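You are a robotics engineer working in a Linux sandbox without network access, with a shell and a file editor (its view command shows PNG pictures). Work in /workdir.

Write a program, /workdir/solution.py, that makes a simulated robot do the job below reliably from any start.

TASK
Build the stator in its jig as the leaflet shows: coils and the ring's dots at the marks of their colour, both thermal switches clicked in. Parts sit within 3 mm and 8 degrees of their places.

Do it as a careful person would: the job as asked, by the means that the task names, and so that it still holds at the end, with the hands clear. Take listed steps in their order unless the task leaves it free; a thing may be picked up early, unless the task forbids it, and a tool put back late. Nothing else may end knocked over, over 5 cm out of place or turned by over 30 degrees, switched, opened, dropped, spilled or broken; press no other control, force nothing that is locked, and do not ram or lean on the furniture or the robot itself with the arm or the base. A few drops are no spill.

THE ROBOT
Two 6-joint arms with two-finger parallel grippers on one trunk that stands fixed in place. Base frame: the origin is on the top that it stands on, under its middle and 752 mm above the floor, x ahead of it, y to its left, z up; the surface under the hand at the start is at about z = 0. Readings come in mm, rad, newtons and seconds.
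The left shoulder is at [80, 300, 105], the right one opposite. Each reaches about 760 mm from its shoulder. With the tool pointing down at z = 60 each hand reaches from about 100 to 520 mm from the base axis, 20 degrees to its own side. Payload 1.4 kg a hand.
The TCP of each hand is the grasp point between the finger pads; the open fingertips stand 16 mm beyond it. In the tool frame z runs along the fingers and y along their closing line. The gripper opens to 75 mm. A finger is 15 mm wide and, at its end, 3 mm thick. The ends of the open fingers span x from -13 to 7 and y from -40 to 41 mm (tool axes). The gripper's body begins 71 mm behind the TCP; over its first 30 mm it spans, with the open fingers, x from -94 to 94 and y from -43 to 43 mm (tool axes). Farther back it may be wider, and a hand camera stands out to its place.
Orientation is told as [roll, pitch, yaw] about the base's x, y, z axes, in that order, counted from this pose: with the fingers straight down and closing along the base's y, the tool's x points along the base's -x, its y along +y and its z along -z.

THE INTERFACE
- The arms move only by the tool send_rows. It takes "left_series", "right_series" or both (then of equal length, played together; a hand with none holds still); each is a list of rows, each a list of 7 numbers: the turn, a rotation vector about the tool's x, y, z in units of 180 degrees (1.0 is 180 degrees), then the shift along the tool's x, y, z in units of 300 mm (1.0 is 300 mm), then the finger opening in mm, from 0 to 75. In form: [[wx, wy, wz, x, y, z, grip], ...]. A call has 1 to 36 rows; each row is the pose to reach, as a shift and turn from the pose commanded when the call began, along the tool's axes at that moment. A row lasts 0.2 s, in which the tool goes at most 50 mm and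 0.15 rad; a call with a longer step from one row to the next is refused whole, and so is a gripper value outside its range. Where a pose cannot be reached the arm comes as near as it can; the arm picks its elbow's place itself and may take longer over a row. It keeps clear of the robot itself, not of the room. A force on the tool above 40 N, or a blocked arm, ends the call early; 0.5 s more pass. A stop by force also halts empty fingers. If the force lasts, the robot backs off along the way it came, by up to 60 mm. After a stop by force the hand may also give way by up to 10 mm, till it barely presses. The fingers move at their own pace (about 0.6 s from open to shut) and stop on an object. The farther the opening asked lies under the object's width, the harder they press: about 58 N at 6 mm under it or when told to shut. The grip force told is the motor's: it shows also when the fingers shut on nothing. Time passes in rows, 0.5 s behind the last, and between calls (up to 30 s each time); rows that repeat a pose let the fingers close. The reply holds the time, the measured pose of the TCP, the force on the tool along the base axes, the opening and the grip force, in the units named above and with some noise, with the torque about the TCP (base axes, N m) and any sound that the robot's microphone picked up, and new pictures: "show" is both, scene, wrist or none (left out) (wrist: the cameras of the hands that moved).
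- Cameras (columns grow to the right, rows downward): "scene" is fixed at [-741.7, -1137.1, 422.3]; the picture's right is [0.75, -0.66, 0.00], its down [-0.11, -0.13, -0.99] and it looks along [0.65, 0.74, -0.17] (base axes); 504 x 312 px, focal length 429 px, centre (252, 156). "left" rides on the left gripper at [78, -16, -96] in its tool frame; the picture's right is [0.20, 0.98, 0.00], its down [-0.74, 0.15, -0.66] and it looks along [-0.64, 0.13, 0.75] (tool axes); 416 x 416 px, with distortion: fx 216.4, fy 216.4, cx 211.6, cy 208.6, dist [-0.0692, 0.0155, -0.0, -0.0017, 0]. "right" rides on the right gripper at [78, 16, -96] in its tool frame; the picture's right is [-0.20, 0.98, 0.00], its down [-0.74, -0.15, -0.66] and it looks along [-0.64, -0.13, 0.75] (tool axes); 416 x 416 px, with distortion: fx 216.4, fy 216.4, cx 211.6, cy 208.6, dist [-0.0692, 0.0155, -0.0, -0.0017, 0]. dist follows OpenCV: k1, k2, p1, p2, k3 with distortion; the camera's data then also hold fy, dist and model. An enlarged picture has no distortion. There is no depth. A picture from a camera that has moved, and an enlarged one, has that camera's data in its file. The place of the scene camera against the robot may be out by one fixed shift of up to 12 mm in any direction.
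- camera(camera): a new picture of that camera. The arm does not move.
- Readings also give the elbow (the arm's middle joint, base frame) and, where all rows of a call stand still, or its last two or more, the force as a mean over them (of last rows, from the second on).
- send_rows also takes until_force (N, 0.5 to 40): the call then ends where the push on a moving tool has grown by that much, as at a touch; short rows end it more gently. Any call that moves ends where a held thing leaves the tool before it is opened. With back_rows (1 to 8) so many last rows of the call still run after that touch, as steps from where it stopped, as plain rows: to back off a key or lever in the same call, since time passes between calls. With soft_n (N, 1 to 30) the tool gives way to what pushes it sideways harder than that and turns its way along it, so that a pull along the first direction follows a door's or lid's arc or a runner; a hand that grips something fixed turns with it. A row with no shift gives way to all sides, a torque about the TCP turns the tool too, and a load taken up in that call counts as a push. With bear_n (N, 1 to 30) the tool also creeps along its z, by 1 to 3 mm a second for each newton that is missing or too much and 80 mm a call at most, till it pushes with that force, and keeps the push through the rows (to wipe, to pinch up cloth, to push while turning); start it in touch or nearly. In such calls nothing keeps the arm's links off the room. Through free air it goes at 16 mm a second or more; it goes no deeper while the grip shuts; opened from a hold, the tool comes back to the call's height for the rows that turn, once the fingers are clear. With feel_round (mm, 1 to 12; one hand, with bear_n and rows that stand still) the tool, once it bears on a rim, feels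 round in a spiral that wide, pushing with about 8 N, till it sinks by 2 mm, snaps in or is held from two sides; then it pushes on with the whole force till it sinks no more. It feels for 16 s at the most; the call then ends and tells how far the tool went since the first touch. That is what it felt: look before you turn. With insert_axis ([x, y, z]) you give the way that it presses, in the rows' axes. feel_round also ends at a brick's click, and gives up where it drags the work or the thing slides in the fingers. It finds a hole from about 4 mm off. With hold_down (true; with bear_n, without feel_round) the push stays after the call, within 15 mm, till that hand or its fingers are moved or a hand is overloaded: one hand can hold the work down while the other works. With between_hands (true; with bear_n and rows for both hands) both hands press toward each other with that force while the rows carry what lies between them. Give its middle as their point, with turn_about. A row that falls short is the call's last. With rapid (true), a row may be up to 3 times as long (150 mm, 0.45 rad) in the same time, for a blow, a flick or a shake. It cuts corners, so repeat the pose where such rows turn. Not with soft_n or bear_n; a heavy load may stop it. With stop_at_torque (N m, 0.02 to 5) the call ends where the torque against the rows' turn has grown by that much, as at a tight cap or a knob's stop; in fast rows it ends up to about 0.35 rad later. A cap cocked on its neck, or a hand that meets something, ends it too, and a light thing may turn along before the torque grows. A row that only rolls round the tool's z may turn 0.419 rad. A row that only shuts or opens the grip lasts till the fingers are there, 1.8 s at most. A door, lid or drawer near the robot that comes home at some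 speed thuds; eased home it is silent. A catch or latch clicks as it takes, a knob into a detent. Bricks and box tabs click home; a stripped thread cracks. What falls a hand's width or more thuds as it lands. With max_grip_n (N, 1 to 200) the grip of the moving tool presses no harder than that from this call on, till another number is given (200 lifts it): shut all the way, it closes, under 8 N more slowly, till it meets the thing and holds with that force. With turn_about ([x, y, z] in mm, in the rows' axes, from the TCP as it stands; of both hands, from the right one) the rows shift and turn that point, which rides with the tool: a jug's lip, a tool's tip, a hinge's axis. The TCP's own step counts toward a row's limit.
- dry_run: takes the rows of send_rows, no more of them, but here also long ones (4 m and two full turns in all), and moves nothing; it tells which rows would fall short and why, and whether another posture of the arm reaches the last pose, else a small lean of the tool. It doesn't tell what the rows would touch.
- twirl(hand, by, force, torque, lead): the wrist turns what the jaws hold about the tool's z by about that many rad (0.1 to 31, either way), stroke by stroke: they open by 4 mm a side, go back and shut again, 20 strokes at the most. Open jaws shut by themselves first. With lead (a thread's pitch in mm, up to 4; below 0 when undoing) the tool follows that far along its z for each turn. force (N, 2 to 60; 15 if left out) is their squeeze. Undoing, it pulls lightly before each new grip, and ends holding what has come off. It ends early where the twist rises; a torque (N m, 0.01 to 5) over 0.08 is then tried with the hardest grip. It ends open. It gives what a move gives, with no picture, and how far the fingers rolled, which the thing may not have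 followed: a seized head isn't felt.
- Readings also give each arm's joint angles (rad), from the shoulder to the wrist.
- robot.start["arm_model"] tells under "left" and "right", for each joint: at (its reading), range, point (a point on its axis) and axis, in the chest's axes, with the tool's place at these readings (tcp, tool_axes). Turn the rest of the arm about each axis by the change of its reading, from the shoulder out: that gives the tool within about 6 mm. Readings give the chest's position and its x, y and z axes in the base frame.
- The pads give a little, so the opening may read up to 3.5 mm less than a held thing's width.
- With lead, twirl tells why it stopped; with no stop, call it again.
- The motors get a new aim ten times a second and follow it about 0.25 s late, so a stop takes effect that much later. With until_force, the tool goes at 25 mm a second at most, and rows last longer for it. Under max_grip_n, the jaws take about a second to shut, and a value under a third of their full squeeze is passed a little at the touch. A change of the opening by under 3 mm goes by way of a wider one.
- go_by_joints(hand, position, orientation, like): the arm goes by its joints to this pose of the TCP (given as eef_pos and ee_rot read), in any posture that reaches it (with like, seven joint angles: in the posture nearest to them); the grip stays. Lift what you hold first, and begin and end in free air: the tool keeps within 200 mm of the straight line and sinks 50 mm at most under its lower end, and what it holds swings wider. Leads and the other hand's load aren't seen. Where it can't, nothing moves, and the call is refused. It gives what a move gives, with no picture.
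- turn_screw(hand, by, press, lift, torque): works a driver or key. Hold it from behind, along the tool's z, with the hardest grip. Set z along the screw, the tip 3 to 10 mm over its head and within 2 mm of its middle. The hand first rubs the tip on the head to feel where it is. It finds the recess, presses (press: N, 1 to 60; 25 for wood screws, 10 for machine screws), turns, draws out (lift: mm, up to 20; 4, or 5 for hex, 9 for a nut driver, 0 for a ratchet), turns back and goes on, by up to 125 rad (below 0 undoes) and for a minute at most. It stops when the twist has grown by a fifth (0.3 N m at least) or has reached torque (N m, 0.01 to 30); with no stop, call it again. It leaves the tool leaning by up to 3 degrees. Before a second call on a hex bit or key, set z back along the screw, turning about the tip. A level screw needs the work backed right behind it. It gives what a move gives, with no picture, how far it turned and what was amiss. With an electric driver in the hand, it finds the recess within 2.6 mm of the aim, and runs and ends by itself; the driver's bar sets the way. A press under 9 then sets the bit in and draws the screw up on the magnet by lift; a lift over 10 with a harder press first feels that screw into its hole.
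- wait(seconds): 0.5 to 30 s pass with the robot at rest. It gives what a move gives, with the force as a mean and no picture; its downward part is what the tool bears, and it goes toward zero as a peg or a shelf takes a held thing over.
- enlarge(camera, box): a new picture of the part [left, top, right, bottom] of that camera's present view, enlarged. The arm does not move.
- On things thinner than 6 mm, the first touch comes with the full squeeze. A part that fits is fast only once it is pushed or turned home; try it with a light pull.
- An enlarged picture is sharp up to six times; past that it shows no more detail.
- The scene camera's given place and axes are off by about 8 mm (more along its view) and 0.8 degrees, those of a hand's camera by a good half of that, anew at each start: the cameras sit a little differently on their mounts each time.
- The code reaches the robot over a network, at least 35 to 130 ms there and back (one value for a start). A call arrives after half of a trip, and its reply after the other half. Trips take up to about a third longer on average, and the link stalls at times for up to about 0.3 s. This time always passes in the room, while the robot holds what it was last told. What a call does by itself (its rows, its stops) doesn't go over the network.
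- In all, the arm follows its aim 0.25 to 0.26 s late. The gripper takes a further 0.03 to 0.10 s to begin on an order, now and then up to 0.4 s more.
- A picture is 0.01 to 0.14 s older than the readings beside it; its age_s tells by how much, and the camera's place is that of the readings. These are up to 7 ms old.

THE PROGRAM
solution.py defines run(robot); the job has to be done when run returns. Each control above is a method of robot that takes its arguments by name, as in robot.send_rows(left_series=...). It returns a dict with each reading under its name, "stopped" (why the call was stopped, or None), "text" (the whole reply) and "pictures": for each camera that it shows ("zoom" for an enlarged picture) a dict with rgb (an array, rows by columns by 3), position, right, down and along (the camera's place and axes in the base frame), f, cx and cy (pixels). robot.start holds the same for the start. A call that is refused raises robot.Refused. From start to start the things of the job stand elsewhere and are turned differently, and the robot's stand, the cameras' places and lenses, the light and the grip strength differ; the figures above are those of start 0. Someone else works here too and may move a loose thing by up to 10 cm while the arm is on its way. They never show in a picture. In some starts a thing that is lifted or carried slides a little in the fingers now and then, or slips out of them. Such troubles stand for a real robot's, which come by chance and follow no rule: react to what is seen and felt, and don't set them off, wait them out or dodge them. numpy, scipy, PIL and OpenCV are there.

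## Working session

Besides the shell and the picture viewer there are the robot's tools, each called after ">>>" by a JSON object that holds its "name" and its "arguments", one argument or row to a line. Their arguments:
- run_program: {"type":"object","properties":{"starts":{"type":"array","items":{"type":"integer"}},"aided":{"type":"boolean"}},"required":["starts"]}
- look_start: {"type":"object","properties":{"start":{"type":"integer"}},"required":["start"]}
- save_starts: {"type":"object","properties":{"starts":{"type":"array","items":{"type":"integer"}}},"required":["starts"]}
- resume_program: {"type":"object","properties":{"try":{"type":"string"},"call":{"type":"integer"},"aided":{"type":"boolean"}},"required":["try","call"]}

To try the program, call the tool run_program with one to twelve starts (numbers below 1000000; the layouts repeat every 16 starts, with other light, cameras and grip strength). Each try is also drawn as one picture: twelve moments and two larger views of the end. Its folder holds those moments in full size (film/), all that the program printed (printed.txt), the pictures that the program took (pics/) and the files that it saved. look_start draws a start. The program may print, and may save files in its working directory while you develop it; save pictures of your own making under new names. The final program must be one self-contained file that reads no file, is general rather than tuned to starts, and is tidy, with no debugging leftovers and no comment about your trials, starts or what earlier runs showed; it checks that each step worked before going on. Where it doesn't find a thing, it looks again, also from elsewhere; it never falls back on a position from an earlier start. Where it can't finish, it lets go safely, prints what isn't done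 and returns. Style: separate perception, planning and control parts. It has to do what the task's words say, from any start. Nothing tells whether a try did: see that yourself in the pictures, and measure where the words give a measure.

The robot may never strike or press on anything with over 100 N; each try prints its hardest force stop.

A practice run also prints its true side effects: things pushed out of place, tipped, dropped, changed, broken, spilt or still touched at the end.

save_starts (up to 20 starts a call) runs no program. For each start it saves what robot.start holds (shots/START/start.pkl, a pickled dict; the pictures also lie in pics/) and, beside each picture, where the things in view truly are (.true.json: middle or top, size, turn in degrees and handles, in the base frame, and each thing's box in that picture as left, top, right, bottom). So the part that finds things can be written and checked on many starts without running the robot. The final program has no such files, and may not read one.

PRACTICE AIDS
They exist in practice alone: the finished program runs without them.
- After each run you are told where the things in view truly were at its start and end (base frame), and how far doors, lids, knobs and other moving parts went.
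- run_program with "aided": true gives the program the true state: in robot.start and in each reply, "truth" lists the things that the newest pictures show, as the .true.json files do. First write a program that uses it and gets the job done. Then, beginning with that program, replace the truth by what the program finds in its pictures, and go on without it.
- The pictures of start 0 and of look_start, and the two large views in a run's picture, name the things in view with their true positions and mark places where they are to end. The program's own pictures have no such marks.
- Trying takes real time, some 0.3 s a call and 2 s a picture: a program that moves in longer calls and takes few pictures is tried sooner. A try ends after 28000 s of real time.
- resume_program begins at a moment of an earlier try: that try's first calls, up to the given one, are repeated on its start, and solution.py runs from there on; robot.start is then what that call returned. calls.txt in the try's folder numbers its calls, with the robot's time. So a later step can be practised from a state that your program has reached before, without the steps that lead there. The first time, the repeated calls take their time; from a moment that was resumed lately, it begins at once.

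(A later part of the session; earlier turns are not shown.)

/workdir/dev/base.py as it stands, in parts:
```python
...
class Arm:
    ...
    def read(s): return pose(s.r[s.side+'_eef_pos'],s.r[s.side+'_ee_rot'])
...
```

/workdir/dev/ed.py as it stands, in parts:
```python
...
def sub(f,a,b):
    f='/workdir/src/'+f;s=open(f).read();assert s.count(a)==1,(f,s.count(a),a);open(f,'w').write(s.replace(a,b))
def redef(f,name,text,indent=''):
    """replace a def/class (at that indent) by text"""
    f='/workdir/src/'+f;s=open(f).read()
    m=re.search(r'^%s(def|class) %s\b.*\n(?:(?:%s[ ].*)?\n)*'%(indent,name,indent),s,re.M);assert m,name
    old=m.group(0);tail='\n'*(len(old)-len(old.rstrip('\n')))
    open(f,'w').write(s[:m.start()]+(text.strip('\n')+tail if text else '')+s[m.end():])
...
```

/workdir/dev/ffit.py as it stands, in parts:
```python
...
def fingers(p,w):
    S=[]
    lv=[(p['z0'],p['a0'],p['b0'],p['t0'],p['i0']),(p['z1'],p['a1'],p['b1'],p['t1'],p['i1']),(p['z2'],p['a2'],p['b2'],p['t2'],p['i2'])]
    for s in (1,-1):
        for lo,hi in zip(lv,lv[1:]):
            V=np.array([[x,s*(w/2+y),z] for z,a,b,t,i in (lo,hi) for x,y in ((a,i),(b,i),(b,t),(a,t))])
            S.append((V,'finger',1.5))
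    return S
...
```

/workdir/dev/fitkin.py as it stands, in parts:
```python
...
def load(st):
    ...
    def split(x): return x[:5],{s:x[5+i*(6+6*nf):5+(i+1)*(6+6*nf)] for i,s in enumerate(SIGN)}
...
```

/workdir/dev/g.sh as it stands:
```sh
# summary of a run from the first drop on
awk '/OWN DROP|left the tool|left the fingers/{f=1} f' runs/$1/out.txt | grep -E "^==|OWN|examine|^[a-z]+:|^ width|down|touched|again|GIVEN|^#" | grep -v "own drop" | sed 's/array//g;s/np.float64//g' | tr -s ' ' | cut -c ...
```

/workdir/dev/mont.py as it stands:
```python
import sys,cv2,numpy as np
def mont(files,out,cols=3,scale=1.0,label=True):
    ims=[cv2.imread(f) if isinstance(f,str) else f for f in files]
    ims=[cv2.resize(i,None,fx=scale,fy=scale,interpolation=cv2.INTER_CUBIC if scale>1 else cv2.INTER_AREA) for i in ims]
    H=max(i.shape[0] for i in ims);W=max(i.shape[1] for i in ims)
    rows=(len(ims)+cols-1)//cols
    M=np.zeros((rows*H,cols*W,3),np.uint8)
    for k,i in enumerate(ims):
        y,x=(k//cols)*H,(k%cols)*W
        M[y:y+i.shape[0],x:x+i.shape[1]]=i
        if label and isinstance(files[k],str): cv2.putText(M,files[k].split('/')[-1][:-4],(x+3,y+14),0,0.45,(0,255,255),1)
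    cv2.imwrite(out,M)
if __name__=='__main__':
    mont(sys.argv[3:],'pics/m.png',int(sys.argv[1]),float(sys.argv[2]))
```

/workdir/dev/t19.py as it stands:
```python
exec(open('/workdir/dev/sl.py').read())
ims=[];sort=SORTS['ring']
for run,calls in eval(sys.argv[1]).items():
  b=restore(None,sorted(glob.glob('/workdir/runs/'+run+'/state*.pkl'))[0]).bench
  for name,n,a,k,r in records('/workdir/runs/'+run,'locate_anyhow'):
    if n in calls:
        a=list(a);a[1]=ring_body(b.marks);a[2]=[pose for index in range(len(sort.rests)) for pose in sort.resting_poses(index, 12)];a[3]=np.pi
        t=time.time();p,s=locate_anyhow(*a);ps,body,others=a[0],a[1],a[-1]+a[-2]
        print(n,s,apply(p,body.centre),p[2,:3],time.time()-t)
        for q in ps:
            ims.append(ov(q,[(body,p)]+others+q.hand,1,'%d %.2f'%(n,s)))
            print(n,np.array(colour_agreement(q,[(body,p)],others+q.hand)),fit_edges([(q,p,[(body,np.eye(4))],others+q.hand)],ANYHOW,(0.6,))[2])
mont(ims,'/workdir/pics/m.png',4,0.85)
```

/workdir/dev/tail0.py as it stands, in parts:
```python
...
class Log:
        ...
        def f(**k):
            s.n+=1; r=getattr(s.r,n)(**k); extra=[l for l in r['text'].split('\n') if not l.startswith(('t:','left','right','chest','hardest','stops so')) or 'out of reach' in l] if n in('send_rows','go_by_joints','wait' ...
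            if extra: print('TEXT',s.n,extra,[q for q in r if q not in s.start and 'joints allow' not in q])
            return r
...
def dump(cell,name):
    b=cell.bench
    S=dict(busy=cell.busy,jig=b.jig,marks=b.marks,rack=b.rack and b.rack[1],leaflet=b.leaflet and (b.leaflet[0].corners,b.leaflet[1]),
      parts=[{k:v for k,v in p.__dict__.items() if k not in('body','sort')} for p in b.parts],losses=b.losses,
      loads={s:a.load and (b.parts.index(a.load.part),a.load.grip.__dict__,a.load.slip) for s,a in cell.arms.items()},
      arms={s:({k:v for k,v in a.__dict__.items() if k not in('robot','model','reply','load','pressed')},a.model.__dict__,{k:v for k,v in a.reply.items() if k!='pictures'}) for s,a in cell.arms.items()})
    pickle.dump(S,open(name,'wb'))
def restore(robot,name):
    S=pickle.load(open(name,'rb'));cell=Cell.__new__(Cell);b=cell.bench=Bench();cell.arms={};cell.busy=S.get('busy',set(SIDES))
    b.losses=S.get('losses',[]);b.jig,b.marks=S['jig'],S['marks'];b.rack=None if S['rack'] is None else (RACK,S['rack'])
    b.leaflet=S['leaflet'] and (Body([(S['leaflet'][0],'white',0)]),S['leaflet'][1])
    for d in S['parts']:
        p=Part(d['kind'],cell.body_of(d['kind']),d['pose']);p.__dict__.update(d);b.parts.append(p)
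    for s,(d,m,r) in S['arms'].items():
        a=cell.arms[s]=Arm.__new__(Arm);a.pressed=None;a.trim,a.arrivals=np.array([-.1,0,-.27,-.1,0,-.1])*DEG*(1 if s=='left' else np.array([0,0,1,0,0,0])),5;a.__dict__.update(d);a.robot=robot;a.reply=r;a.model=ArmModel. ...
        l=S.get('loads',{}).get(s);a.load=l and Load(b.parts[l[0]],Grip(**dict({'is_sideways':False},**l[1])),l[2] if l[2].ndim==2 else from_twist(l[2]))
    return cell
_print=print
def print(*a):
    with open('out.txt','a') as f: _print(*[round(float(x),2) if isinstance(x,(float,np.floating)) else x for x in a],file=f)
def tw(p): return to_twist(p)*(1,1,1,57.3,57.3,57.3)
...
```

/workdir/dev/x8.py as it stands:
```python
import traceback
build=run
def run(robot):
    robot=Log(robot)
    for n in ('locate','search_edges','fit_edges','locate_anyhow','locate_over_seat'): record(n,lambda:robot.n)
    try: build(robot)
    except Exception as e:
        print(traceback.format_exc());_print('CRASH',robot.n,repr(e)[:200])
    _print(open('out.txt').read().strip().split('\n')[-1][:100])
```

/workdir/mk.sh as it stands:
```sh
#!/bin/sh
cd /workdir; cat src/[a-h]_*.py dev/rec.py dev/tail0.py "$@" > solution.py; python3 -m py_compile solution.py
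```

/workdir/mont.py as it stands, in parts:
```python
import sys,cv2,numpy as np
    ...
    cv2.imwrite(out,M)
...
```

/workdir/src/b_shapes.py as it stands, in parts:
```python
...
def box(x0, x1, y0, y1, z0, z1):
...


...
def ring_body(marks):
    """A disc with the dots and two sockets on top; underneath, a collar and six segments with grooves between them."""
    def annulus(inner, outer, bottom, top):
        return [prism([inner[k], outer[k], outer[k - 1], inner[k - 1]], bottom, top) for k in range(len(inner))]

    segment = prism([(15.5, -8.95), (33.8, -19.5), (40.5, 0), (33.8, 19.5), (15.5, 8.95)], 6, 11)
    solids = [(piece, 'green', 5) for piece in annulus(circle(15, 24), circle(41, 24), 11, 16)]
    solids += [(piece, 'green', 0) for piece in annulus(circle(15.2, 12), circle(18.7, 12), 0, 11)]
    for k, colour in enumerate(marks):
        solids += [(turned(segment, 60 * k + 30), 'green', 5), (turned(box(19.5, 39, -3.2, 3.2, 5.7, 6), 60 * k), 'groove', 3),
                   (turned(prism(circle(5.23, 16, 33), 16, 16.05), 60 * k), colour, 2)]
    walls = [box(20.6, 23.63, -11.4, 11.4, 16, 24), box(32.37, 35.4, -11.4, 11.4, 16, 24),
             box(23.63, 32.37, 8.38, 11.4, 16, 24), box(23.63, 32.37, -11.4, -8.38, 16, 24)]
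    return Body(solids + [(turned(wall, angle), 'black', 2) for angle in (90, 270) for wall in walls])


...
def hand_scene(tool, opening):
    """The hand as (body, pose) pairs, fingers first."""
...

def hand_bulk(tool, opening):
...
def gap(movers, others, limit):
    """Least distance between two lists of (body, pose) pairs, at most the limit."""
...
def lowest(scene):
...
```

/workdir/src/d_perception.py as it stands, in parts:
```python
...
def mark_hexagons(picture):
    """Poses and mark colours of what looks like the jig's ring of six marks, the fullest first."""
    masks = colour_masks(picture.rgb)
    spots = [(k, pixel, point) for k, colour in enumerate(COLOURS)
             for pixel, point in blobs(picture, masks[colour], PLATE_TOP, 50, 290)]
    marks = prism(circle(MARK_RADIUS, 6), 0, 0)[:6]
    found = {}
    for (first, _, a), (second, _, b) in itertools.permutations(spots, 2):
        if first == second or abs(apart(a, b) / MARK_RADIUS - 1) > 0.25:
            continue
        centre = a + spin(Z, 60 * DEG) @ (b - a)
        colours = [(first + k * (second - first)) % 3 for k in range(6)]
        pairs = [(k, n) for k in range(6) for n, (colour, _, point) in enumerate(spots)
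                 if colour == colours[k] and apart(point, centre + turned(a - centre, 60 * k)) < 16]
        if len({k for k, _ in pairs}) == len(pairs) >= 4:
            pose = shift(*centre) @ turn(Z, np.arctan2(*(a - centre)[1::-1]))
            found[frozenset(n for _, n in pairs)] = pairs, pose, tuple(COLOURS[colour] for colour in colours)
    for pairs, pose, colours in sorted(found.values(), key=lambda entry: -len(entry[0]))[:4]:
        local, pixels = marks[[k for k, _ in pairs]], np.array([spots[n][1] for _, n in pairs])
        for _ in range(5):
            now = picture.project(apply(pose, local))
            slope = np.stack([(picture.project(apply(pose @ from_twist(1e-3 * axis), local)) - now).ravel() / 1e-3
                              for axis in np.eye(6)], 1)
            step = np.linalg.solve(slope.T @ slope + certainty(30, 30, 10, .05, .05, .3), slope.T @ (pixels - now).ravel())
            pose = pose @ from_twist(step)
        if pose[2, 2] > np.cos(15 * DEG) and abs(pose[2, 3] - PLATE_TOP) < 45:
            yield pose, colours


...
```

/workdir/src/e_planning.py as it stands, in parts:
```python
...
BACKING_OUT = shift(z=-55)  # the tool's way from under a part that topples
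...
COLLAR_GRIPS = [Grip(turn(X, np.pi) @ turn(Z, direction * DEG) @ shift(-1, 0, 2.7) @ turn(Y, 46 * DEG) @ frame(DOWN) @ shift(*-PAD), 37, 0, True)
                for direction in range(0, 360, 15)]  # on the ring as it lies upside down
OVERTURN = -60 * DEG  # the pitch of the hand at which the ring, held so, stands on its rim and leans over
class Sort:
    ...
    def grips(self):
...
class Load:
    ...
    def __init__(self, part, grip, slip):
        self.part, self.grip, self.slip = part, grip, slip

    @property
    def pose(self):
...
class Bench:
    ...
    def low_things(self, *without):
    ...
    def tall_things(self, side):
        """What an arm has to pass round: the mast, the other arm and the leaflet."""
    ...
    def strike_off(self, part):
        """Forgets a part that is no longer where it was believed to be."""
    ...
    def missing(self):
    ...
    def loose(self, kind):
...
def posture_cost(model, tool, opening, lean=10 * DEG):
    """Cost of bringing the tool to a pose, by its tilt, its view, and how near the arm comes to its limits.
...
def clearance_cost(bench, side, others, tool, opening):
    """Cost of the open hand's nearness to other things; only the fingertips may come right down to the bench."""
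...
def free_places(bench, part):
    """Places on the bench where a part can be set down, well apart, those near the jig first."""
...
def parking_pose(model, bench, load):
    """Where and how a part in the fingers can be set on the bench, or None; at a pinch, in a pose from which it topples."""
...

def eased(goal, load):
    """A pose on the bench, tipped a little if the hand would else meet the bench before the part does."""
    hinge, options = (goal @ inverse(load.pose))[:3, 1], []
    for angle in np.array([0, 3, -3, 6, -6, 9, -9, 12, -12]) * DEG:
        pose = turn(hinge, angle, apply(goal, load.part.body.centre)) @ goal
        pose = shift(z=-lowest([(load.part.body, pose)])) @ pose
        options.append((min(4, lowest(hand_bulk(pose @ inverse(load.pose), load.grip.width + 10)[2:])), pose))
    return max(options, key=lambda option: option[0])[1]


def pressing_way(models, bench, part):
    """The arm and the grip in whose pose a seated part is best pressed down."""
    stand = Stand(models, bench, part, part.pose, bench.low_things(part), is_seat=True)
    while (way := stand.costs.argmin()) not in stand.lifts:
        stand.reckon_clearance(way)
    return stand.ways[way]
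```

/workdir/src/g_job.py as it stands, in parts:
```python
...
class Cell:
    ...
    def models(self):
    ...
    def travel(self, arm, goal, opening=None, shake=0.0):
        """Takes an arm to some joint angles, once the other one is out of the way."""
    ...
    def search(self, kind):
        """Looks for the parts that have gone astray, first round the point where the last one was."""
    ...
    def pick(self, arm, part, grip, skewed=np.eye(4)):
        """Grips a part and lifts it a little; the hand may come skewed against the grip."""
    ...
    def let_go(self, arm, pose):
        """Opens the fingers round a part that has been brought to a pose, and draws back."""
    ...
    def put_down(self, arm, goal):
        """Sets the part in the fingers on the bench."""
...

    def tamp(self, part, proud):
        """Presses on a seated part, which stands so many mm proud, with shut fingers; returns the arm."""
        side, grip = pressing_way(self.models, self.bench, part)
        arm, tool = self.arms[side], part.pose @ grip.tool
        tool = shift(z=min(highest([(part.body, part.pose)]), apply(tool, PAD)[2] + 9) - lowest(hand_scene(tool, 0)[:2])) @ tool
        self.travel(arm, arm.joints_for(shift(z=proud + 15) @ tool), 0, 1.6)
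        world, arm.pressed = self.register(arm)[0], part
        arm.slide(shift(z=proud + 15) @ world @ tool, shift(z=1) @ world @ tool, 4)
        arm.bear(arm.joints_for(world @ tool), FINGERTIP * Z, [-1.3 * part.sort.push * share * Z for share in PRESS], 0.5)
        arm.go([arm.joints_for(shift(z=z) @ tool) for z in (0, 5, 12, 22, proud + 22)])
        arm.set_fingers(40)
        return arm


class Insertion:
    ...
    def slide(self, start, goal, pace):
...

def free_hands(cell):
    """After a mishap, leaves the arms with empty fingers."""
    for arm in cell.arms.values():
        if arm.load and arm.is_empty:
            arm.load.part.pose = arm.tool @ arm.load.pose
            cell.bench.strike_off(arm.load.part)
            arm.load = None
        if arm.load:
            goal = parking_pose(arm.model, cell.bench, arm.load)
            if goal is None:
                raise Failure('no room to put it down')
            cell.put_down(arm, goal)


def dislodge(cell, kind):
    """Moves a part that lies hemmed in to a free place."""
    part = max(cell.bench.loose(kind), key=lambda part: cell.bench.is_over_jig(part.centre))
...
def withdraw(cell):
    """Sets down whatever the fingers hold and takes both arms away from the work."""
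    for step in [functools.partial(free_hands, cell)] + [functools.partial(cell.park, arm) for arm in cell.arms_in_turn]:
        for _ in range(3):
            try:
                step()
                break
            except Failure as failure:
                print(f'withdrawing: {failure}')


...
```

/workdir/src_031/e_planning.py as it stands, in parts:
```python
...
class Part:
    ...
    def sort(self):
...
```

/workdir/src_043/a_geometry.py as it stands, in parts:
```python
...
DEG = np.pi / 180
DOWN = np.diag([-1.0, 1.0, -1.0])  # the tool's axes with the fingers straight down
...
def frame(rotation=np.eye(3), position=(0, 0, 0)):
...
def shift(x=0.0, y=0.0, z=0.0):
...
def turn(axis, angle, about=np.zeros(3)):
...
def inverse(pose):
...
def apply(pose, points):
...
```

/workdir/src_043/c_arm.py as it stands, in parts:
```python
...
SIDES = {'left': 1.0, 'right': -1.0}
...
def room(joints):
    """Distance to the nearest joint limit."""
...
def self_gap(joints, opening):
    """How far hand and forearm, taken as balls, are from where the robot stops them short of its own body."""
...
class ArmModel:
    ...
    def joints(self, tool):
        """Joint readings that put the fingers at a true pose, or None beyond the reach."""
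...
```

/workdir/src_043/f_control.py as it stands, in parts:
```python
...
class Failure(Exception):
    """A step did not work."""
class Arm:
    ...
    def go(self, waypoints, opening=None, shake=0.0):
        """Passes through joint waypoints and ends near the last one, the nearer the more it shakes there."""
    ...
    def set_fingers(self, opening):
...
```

>>> {"name": "run_program", "arguments": {
  "starts": [96,101,109]
}}

```text
start 96: the program ran to its end; ended at 292 s after 150 calls; force stops 0; side effects: ss ring is still touched; picture: runs/045_start96/film.png
truly, at the start (base frame, mm): stator yoke middle [411.0, 198.0, 14.0], turned -94.0 degrees; red coil middle [177.0, 90.0, 32.0], turned 35.0 degrees; slot wedge middle [400.0, -130.0, 33.0], turned 0.0 degrees; yellow coil middle [402.0, 425.0, 32.0], turned 76.0 degrees; slot wedge middle [400.0, -166.0, 33.0], turned 0.0 degrees; blue coil middle [204.0, 248.0, 32.0], turned 138.0 degrees; slot wedge middle [400.0, -202.0, 33.0], turned 0.0 degrees; red coil middle [397.0, 333.0, 32.0], turned -31.0 degrees; slot wedge middle [400.0, -238.0, 33.0], turned 0.0 degrees; yellow coil middle [280.0, 263.0, 32.0], turned -1.0 degrees; slot wedge middle [400.0, -274.0, 33.0], turned 0.0 degrees; blue coil middle [330.0, 326.0, 32.0], turned 78.0 degrees; slot wedge middle [400.0, -310.0, 33.0], turned 0.0 degrees; link ring middle [188.0, -112.0, 12.0], turned -120.0 degrees; thermal switch middle [288.0, -163.0, 12.0], turned -88.0 degrees; thermal switch middle [293.0, -284.0, 12.0], turned 45.0 degrees
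truly, at the end (base frame, mm): stator yoke middle [411.0, 198.0, 14.0], turned -94.0 degrees; red coil middle [177.0, 90.0, 32.0], turned 35.0 degrees; slot wedge middle [400.0, -130.0, 33.0], turned 0.0 degrees; yellow coil middle [402.0, 425.0, 32.0], turned 76.0 degrees; slot wedge middle [400.0, -166.0, 33.0], turned 0.0 degrees; blue coil middle [204.0, 248.0, 32.0], turned 138.0 degrees; slot wedge middle [400.0, -202.0, 33.0], turned 0.0 degrees; red coil middle [397.0, 333.0, 32.0], turned -31.0 degrees; slot wedge middle [400.0, -238.0, 33.0], turned 0.0 degrees; yellow coil middle [280.0, 263.0, 32.0], turned -1.0 degrees; blue coil middle [330.0, 326.0, 32.0], turned 78.0 degrees; link ring middle [231.0, 376.0, 134.0], turned -136.0 degrees; thermal switch middle [288.0, -163.0, 12.0], turned -88.0 degrees; thermal switch middle [293.0, -284.0, 12.0], turned 45.0 degrees
ring: no grip 111
ring up -1.0 call 133
ring: no room to put it down 149
ring: no room to put it down 149
ring: no room to put it down 149
ring: no room to put it down 149
ring: no room to put it down 149
ring: no room to put it down 149
ring: no room to put it down 149
ring: no room to put it down 149
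ring: no room to put it down 149
ring: no room to put it down 149
ring: no room to put it down 149
ring: no room to put it down 149
ring: no room to put it down 149
ring: no room to put it down 149
ring: no room to put it down 149
ring: no room to put it down 149
ring: no room to put it down 149
ring: no room to put it down 149
ring: no room to put it down 149
ring: no room to put it down 149
ring: no room to put it down 149
ring: no room to put it down 149
ring: no room to put it down 149
ring: no room to put it down 149
ring: no room to put it down 149
ring: no room to put it down 149
ring: no room to put it down 149
ring: no room to put it down 149
ring: no room to put it down 149
ring: no room to put it down 149
ring: no room to put it down 149
ring: no room to put it down 149
ring: no room to put it down 149
ring: no room to put it down 149
ring: no room to put it down 149
ring: no room to put it down 149
ring: no room to put it down 149
149 END test over [('l', array([223., 357.,  64.]))]
not done: yoke, red, yellow, blue, wedge, ring, switch

start 101: the program ran to its end; ended at 259 s after 140 calls; force stops 0; side effects: none; picture: runs/045_start101/film.png
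truly, at the start (base frame, mm): stator yoke middle [390.0, 284.0, 14.0], turned -16.0 degrees; slot wedge middle [400.0, -80.0, 33.0], turned 0.0 degrees; yellow coil middle [498.0, 439.0, 32.0], turned -176.0 degrees; slot wedge middle [400.0, -116.0, 33.0], turned 0.0 degrees; blue coil middle [226.0, 406.0, 32.0], turned -142.0 degrees; slot wedge middle [400.0, -152.0, 33.0], turned 0.0 degrees; red coil middle [393.0, 439.0, 32.0], turned -107.0 degrees; slot wedge middle [400.0, -188.0, 33.0], turned 0.0 degrees; yellow coil middle [239.0, 301.0, 32.0], turned -15.0 degrees; slot wedge middle [400.0, -224.0, 33.0], turned 0.0 degrees; blue coil middle [233.0, 536.0, 32.0], turned 28.0 degrees; slot wedge middle [400.0, -260.0, 33.0], turned 0.0 degrees; link ring middle [208.0, -23.0, 12.0], turned -56.0 degrees; thermal switch middle [334.0, -197.0, 12.0], turned 63.0 degrees; leaflet middle [624.0, 139.0, 133.0], turned -88.0 degrees; wire spool middle [700.0, -370.0, 50.0], turned -82.0 degrees
truly, at the end (base frame, mm): stator yoke middle [390.0, 284.0, 14.0], turned -16.0 degrees; slot wedge middle [400.0, -80.0, 33.0], turned 0.0 degrees; yellow coil middle [498.0, 439.0, 32.0], turned -176.0 degrees; slot wedge middle [400.0, -116.0, 33.0], turned 0.0 degrees; blue coil middle [226.0, 406.0, 32.0], turned -142.0 degrees; slot wedge middle [400.0, -152.0, 33.0], turned 0.0 degrees; red coil middle [393.0, 439.0, 32.0], turned -107.0 degrees; slot wedge middle [400.0, -188.0, 33.0], turned 0.0 degrees; yellow coil middle [239.0, 301.0, 32.0], turned -15.0 degrees; slot wedge middle [400.0, -224.0, 33.0], turned 0.0 degrees; blue coil middle [233.0, 536.0, 32.0], turned 28.0 degrees; slot wedge middle [400.0, -260.0, 33.0], turned 0.0 degrees; link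 ring middle [312.0, -57.0, 12.0], turned 150.0 degrees; thermal switch middle [220.0, -115.0, 12.0], turned 137.0 degrees; thermal switch middle [334.0, -197.0, 12.0], turned 63.0 degrees
ring up 1.0 call 119
no flip pose
ring: nowhere 129
129 END test over [('l', array([149., -73.,  61.]))]
not done: yoke, red, yellow, blue, wedge, ring, switch

start 109: the program ran to its end; ended at 189 s after 122 calls; force stops 0; side effects: none; picture: runs/045_start109/film.png
truly, at the start (base frame, mm): stator yoke middle [370.0, 185.0, 14.0], turned -173.0 degrees; slot wedge middle [400.0, -130.0, 33.0], turned 0.0 degrees; yellow coil middle [264.0, 388.0, 32.0], turned 107.0 degrees; slot wedge middle [400.0, -166.0, 33.0], turned 0.0 degrees; blue coil middle [302.0, 302.0, 32.0], turned -11.0 degrees; slot wedge middle [400.0, -202.0, 33.0], turned 0.0 degrees; red coil middle [368.0, 293.0, 32.0], turned 92.0 degrees; slot wedge middle [400.0, -238.0, 33.0], turned 0.0 degrees; yellow coil middle [77.0, 141.0, 32.0], turned -177.0 degrees; slot wedge middle [400.0, -274.0, 33.0], turned 0.0 degrees; blue coil middle [272.0, 488.0, 32.0], turned -42.0 degrees; slot wedge middle [400.0, -310.0, 33.0], turned 0.0 degrees; link ring middle [174.0, -105.0, 12.0], turned -134.0 degrees; thermal switch middle [485.0, -347.0, 12.0], turned -77.0 degrees; leaflet middle [612.0, 57.0, 133.0], turned -77.0 degrees; wire spool middle [700.0, -420.0, 50.0], turned -82.0 degrees
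truly, at the end (base frame, mm): stator yoke middle [370.0, 185.0, 14.0], turned -173.0 degrees; slot wedge middle [400.0, -130.0, 33.0], turned 0.0 degrees; yellow coil middle [264.0, 388.0, 32.0], turned 107.0 degrees; slot wedge middle [400.0, -166.0, 33.0], turned 0.0 degrees; blue coil middle [302.0, 302.0, 32.0], turned -11.0 degrees; slot wedge middle [400.0, -202.0, 33.0], turned 0.0 degrees; red coil middle [368.0, 293.0, 32.0], turned 92.0 degrees; slot wedge middle [400.0, -238.0, 33.0], turned 0.0 degrees; yellow coil middle [77.0, 141.0, 32.0], turned -177.0 degrees; slot wedge middle [400.0, -274.0, 33.0], turned 0.0 degrees; blue coil middle [272.0, 488.0, 32.0], turned -42.0 degrees; slot wedge middle [400.0, -310.0, 33.0], turned 0.0 degrees; link ring middle [173.0, 39.0, 12.0], turned -91.0 degrees; thermal switch middle [133.0, -252.0, 12.0], turned 5.0 degrees; thermal switch middle [485.0, -347.0, 12.0], turned -77.0 degrees
no flip pose
ring: nowhere 111
111 END test over [('l', array([145., -82.,  61.]))]
not done: yoke, red, yellow, blue, wedge, ring, switch
```

```bash
cd /workdir && sed 's/array//g;s/np.float64//g' runs/045_start96/out.txt | tr -s ' ' | cut -c1-150 | tail -n +18 | head -50; cat > dev/t21.py <<'EOF'
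exec(open('/workdir/dev/sl.py').read())
cell=restore(None,'/workdir/runs/045_start96/state149.pkl');b=cell.bench;arm=cell.arms['left'];load=arm.load
load.grip=min(COLLAR_GRIPS,key=lambda g:abs(g.tool-load.grip.tool).max());part=load.part
print(tw(load.slip))
t=time.time();goal=parking_pose(arm.model,b,load);print(goal,time.time()-t)
tool = turn(Y, OVERTURN) @ frame(DOWN)
top = shift(z=-lowest([(part.body, tool @ load.pose)] + hand_scene(tool, 0)[:2])) @ tool @ load.pose
for g in (top,eased(top,load)):
        tool=g@inverse(load.pose);print('end',np.arccos(g[2,2])/DEG,tool[:3,2],[round(lowest([h]),1) for h in hand_bulk(tool,48)])
print([p[:2,3] for p in itertools.islice(free_places(b,part),20)])
EOF
python3 dev/t21.py
```

```text
 inspect 0.76 [ 1.27 0.03 -0.04 -0.04 -0.04 0.15]
 at grip [ 0.76 -0.55 0.23 -0.01 -0.08 -0.29]
 width 23.9
ring: no grip
 inspect 0.83 [ 1.02 0.17 -0.2 0.03 0.02 0.31]
 inspect 0.83 [-0.74 -0.27 0.26 0. 0.03 -0.02]
 inspect 0.78 [-0.91 -0.2 -0.11 -0.05 -0.06 -0.04]
 at grip [ 1.68 -1.02 1.04 -0.03 0.35 0.07]
 slips 196.7 0.72 0.72 [0. 0. 0.] 
 fit 0.77 [-0.43 0.04 -0.24 -0.1 0.04 0.05]
 hold [ 1.25 0.04 0.8 -0.1 0.4 0.05] width 13.4
OWN DROP [240.12 320.32 81.32]
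 inspect 0.89 [ 0.56 0.01 -0.18 -0.06 0.02 0.03]
 inspect 0.74 [ 0.33 0.21 0.23 0.06 -0.07 -0.29]
 inspect 0.84 [ 0.41 0. 0.02 0.02 0.03 -0.05]
 examine ring [218.02 351.41 14. ] 0.72 (([223.99, 353.67, 11.26]), ([ 0., -0., -1.]), (-57.631896959781855)) 133
RING AT [223.99 353.67 11.26] [ 0. -0. -1.]
== rescue ring left [223.99 353.67 11.26] [ 0.72 -0. -0.69] 37 [-0. -0. 0. 0. -0. 0.] 133
 inspect 0.61 [ 0.41 -0.69 -1.14 0.05 0. -0.04]
 inspect 0.6 [-0.44 0.22 -0.25 0.03 -0. 0.01]
 inspect 0.51 [ 0.23 -0.18 -0.05 -0.03 0.02 -0.04]
 at grip [-4.42 -0.34 1.72 -0.03 -0.95 0.33]
 inspect 0.51 [-0.16 0.19 -0.15 0. 0.01 -0.04]
 at grip [-4.57 -0.53 1.45 0.03 -1.18 0.48]
 inspect 0.53 [-0.36 -0.24 -0.07 -0.03 0.03 0.07]
 at grip [-4.71 -1.2 1.23 0.35 -1.46 0.62]
 inspect 0.55 [-0.03 -0.05 -0.11 -0.04 0.02 -0.03]
 at grip [-4.84 -1.15 1.12 0.36 -1.43 0.55]
 touched [-3.97 -1.64 1.25 0.32 -1.42 0.54]
 slips 100.0 0.44 0.73 [-1. -0.5 0. ] SLID
 fit 0.71 [-1.64 0.36 0.49 -0.06 -0.01 -0.11]
 hold [-5.61 0.37 1.74 -0.07 -1.43 -0.11] width 35.2
ring: no room to put it down
ring: no room to put it down
ring: no room to put it down
ring: no room to put it down
ring: no room to put it down
ring: no room to put it down
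ring: no room to put it down
ring: no room to put it down
ring: no room to put it down
ring: no room to put it down
ring: no room to put it down
ring: no room to put it down
ring: no room to put it down
ring: no room to put it down
ring: no room to put it down
ring: no room to put it down
ring: no room to put it down
ring: no room to put it downTraceback (most recent call last):
  File "/workdir/dev/t21.py", line 2, in <module>
    cell=restore(None,'/workdir/runs/045_start96/state149.pkl');b=cell.bench;arm=cell.arms['left'];load=arm.load
  File "<string>", line 33, in restore
TypeError: Grip.__init__() got an unexpected keyword argument 'key'
```

```bash
cd /workdir && sed -i "s/Grip(\*\*dict({'is_sideways':False},\*\*l\[1\]))/Grip(**{k:v for k,v in l[1].items() if k!='key'})/" dev/tail0.py; python3 dev/t21.py; cat dev/show.py; tail -22 runs/045_start96/calls.txt | cut -c1-100; ls runs/045_start96/pics | tail -12
```

```text
[-5.61  0.37  1.74 -0.07 -1.43 -0.11]
None 0.9769406318664551
end 72.56903849577044 [ 0.87  0.   -0.5 ] [np.float64(22.1), np.float64(22.1), np.float64(56.4), np.float64(0.0)]
end 75.56903056380615 [ 0.84  0.   -0.54] [np.float64(23.5), np.float64(23.5), np.float64(60.8), np.float64(9.5)]
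[array([180.,   0.]), array([260., 180.]), array([ 200., -100.]), array([160., 180.]), array([ 220., -200.]), array([520., 260.]), array([ 200., -300.]), array([500., 360.]), array([340., 400.]), array([ 300., -360.]), array([ 480., -380.]), array([160., 440.]), array([ 200., -400.]), array([ 360., -440.])]
exec(open('/workdir/dev/sl.py').read())
run=sys.argv[1];calls=eval(sys.argv[2]);cols=int(sys.argv[3]) if len(sys.argv)>3 else 3;ims=[]
for name,n,a,k,r in records('/workdir/runs/'+run):
    if n in calls and name in('fit_edges','search_edges'):
        picture,origin,movers,others=a[0][0] if name=='fit_edges' else a[0]
        try: ims.append(ov(picture,[(b,origin@r[0]@p) for b,p in movers]+others,len(movers),'%d %.2f'%(n,r[-1])))
        except Exception as e: ims.append(np.clip(picture.rgb[:400,:400,::-1],0,255).astype(np.uint8))
mont(ims[:12],'/workdir/pics/m.png',cols,float(sys.argv[4]) if len(sys.argv)>4 else 1)
129 199.4 s camera
130 202.8 s send_rows
131 202.9 s enlarge
132 206.6 s send_rows
133 206.6 s enlarge
134 235.7 s send_rows
135 235.8 s enlarge
136 241.1 s send_rows
137 241.2 s enlarge
138 246.9 s send_rows
139 246.9 s enlarge
140 248.0 s send_rows
141 248.1 s enlarge
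142 249.2 s send_rows
143 249.2 s enlarge
144 250.3 s send_rows
145 250.4 s enlarge
146 252.1 s send_rows
147 253.9 s send_rows
148 256.1 s send_rows
149 256.2 s enlarge
150 291.6 s send_rows
164_zoom.json
164_zoom.png
166_zoom.json
166_zoom.png
168_zoom.json
168_zoom.png
171_zoom.json
171_zoom.png
173_zoom.json
173_zoom.png
177_zoom.json
177_zoom.png
```

```bash
cd /workdir && python3 - <<'EOF'
import sys;sys.path.insert(0,'dev')
import cv2
from mont import mont
mont([cv2.resize(cv2.convertScaleAbs(cv2.imread('runs/045_start96/pics/%d_zoom.png'%n),alpha=1.4),(600,600)) for n in (166,168,173,177)],'pics/m.png',2,1)
EOF
```

```text
(no output)
```

View /workdir/pics/m.png

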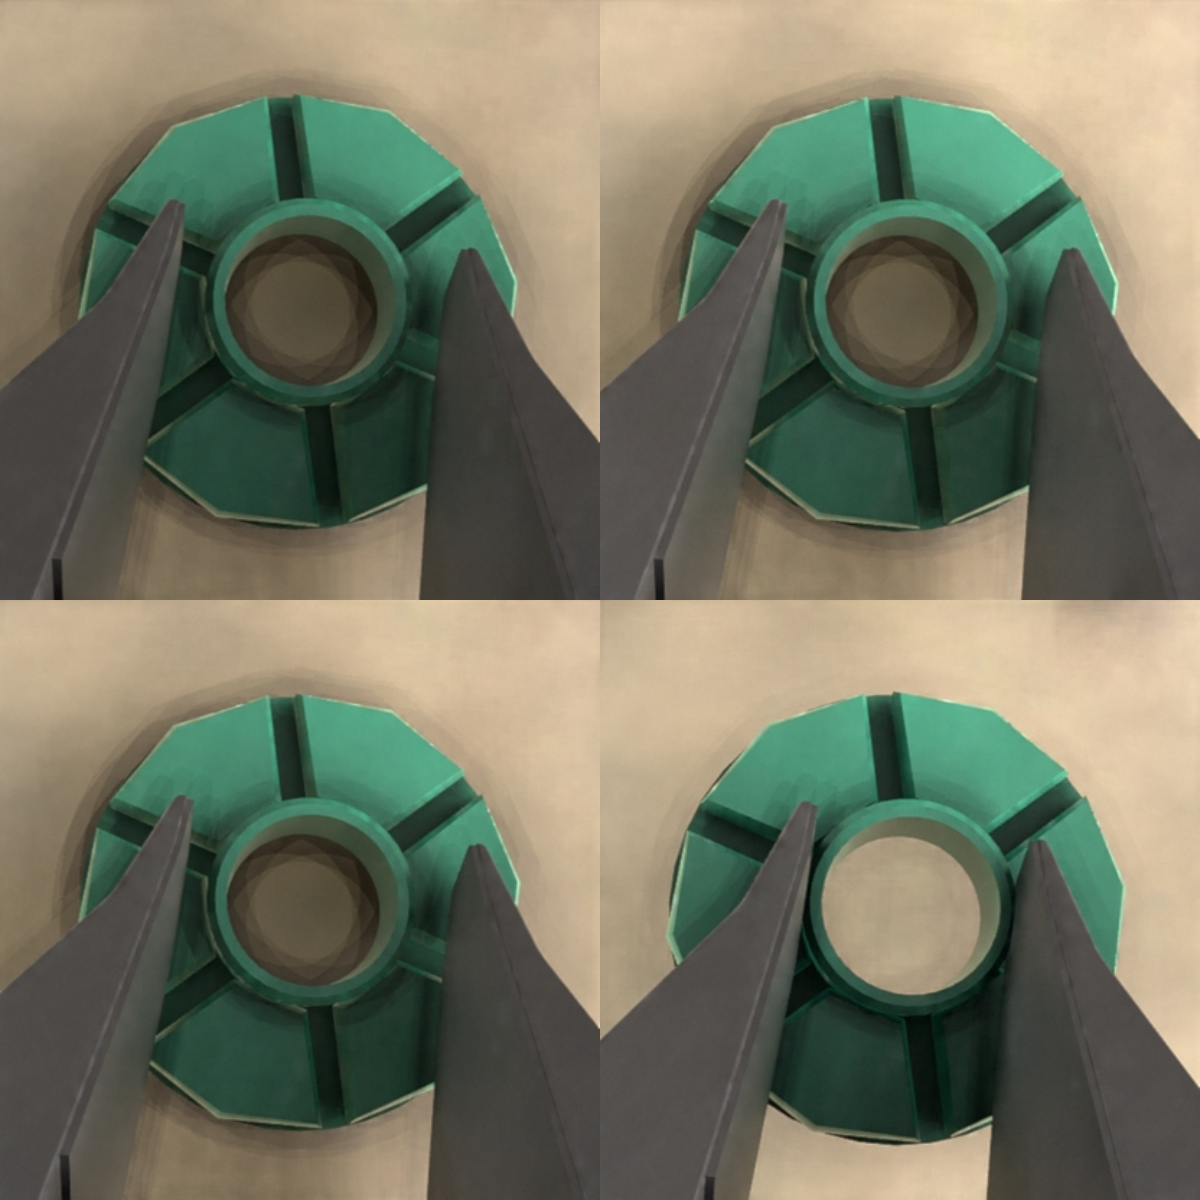

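```bash
cd /workdir && cat > dev/do.py <<'EOF'
from ed import *
sub('b_shapes.py',"(15.5, 8.95)], 6, 11)","(15.5, 8.95)], 7, 11)")
sub('b_shapes.py',"box(19.5, 39, -3.2, 3.2, 5.7, 6)","box(19.5, 39, -3.0, 3.0, 6.7, 7)")
redef('e_planning.py','eased','')
redef('e_planning.py','parking_pose','''
def eased(goal, load):
    """A pose on the bench, tipped a little if the hand would else meet the bench before the part does."""
    hinge, options = (goal @ inverse(load.pose))[:3, 1], []
    for angle in sorted(np.arange(-12, 12.1, 1.5) * DEG, key=abs):
        pose = turn(hinge, angle, apply(goal, load.part.body.centre)) @ goal
        pose = shift(z=-lowest([(load.part.body, pose)])) @ pose
        options.append((min(4, lowest(hand_bulk(pose @ inverse(load.pose), load.grip.width + 10)[2:])), pose))
    return max(options, key=lambda option: option[0])[1]


def parking_pose(model, bench, load):
    """Where and how a part in the fingers can be set on the bench, or None; at a pinch, in a pose from which it topples."""
    def toppling(tool):
        tool = shift(*-apply(tool @ load.pose, part.body.centre)) @ tool
        pose = eased(tool @ load.pose, load)
        return shift(z=max(0, -lowest(hand_scene(pose @ inverse(load.pose), 0)))) @ pose

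    part, opening = load.part, load.grip.width + 10
    poses = [(toll + 3 * bool(index), rest, [np.eye(4)]) for index, (rest, toll) in enumerate(part.sort.rests)]
    poses.append((15, toppling(turn(Y, OVERTURN * (load.grip in COLLAR_GRIPS)) @ frame(DOWN)), [np.eye(4), BACKING_OUT]))
    for place in itertools.islice(free_places(bench, part), 20):
        options = []
        for (toll, pose, steps), angle in itertools.product(poses, range(0, 360, 30)):
            goal = place @ turn(Z, angle * DEG) @ pose
            tools = [goal @ inverse(load.pose) @ step for step in steps]
            options.append((toll + max(posture_cost(model, tool, opening) for tool in tools), goal, tools))
        for cost, goal, tools in sorted(options, key=lambda option: option[0]):
            if cost < np.inf and all(clearance_cost(bench, model.side, bench.low_things(part), tool, opening) < 2 for tool in tools):
                return goal
    return None


def free_fall(bench, tool, load):
    """How far a hand with a load can sink before either meets something."""
    for depth in itertools.count(0, 2):
        scene = hand_bulk(shift(z=-depth) @ tool, load.grip.width) + [(load.part.body, shift(z=-depth) @ tool @ load.pose)]
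        if gap(scene, bench.low_things(load.part), lowest(scene)) < 2:
            return depth
''')
sub('g_job.py',"""    def tamp(self""","""    def abandon(self, arm):
        \"\"\"Lowers the part in the fingers onto whatever lies below, and lets go.\"\"\"
        with contextlib.suppress(Failure):
            arm.slide(arm.tool, shift(z=-free_fall(self.bench, arm.tool, arm.load)) @ arm.tool, 5)
        self.let_go(arm, arm.tool @ arm.load.pose)

    def tamp(self""")
redef('g_job.py','free_hands','''
def free_hands(cell):
    """After a mishap, leaves the arms with empty fingers."""
    for arm in cell.arms.values():
        if arm.load and arm.is_empty:
            arm.load.part.pose = arm.tool @ arm.load.pose
            cell.bench.strike_off(arm.load.part)
            arm.load = None
        if arm.load:
            arm.load.parkings += 1
            goal = parking_pose(arm.model, cell.bench, arm.load) if arm.load.parkings <= 3 else None
            if goal is None:
                cell.abandon(arm)
            else:
                cell.put_down(arm, goal)
''')
sub('e_planning.py',"""        self.part, self.grip, self.slip = part, grip, slip
""","""        self.part, self.grip, self.slip = part, grip, slip
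        self.parkings = 0  # how often it has been tried to set it down
""")
sub('g_job.py',"        for _ in range(3):\n            try:\n                step()","        for _ in range(5):\n            try:\n                step()")
EOF
cd dev && python3 do.py && cd .. && grep -n "^def eased\|^def pressing_way\|^def parking\|^def free_fall" src/e_planning.py; python3 dev/t21.py; python3 dev/t19.py "{'043_start96':[799],'045_start96':[133]}"
```

```text
508:def eased(goal, load):
518:def parking_pose(model, bench, load):
540:def free_fall(bench, tool, load):
548:def pressing_way(models, bench, part):
[-5.61  0.37  1.74 -0.07 -1.43 -0.11]
[[  0.27   0.07   0.96 248.46]
 [ -0.26   0.97   0.   179.97]
 [ -0.93  -0.25   0.27  36.41]
 [  0.     0.     0.     1.  ]] 0.3078732490539551
end 72.56903849577044 [ 0.87  0.   -0.5 ] [np.float64(22.1), np.float64(22.1), np.float64(56.4), np.float64(0.0)]
end 74.06903450014437 [ 0.85  0.   -0.52] [np.float64(22.8), np.float64(22.8), np.float64(58.6), np.float64(4.9)]
[array([180.,   0.]), array([260., 180.]), array([ 200., -100.]), array([160., 180.]), array([ 220., -200.]), array([520., 260.]), array([ 200., -300.]), array([500., 360.]), array([340., 400.]), array([ 300., -360.]), array([ 480., -380.]), array([160., 440.]), array([ 200., -400.]), array([ 360., -440.])]
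799 0.6719811320754716 [ 212.64 -115.36   11.66] [-0.  0. -1.] 96.42879605293274
799 [0.87 1.  ] 0.5925925925925926
799 [0.9 1. ] 0.6826923076923077
133 0.6852009456264775 [223.67 353.43  11.55] [-0. -0. -1.] 106.49683952331543
133 [0.86 1.  ] 0.6298076923076923
133 [0.92 1.  ] 0.627906976744186
```

```bash
cd /workdir && cat > dev/x14.py <<'EOF'
# ring only: own drops and overturning
def flip_plan(cell,p):
    b=cell.bench;places=list(itertools.islice(free_places(b,p),8))
    ways=sorted(((posture_cost(cell.models[s],p.pose@g.tool,g.width+10),s,k) for s in SIDES for k,g in enumerate(p.sort.grips) if g.tool[2,2]>-0.8))
    for lean in (130,120,110):
      for c,s,k in ways:
        g=p.sort.grips[k];m=cell.models[s]
        if c==np.inf or clearance_cost(b,s,b.low_things(p),p.pose@g.tool,g.width+10)>2: continue
        for place in places:
          for a in range(0,360,15):
            for c in range(0,360,90):
                tool=place@shift(z=85)@turn(Z,a*DEG)@turn(Y,lean*DEG)@turn(Z,c*DEG)@shift(*-p.body.centre)@g.tool
                if tool[2,2]>0.1: continue
                j=m.joints(tool)
                if room(j)>0.05 and lowest(hand_bulk(tool,40))>12 and gap(hand_bulk(tool,40),b.low_things(p)+b.tall_things(s),15)>=15 and self_gap(j,40)>10: return s,g,j
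def assemble(cell):
    b=cell.bench;flips=drops=fails=0
    for it in range(30):
        try:
            free_hands(cell)
            if 'ring' in b.missing():
                cell.search('ring');p=b.loose('ring')[0];print('RING AT',p.centre,p.pose[2,:3]);_print('ring up',p.pose[2,2].round(2),'call',cell.arms['left'].robot.n)
                continue
            p=b.loose('ring')[0]
            if p.pose[2,2]<0.9:
                flips+=1;dislodge(cell,'ring');_print('overturned');continue
            if flips>=2 or drops>=4: break
            plan=flip_plan(cell,p)
            if not plan: _print('no flip pose');break
            side,grip,j=plan;arm=cell.arms[side];cell.pick(arm,p,grip);drops+=1;load=arm.load
            cell.travel(arm,j)
            p.pose=arm.tool@load.pose;arm.load=None;arm.set_fingers(60);b.strike_off(p);print('OWN DROP',p.centre)
        except Failure as f:
            print('ring:',f);fails+=1
            _print('ring:',f,cell.arms['left'].robot.n)
            dump(cell,'state%d.pkl'%cell.arms['left'].robot.n)
            if 'nowhere' in str(f) or fails>5: break
    raise Failure('test over')
EOF
cat > dev/t22.py <<'EOF'
exec(open('/workdir/dev/sl.py').read())
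exec(open('/workdir/dev/x14.py').read())
for run in ('044_start96','044_start99','044_start101','044_start109'):
    fs=sorted(glob.glob('/workdir/runs/'+run+'/state*.pkl'),key=lambda f:int(f.split('state')[-1][:-4]))
    cell=restore(None,fs[0]);t=time.time();print(flip_plan(cell,cell.bench.loose('ring')[0]),time.time()-t)
EOF
python3 dev/t22.py; ./mk.sh dev/x14.py dev/x8.py
```

```text
('right', <__main__.Grip object at 0x7f148613e3c0>, array([ 1.69, -0.56,  2.89, -0.52,  2.45,  0.23])) 2.71366548538208
('right', <__main__.Grip object at 0x7f148613ec80>, array([ 1.41,  0.01,  2.7 ,  0.68,  2.75, -1.3 ])) 3.024824857711792
('right', <__main__.Grip object at 0x7f1483f56dd0>, array([-0.08,  0.51,  2.43,  1.43,  0.66,  0.21])) 2.861790418624878
('right', <__main__.Grip object at 0x7f148613df60>, array([-0.68,  0.42,  2.55,  1.31,  0.45,  0.43])) 2.4256832599639893
```

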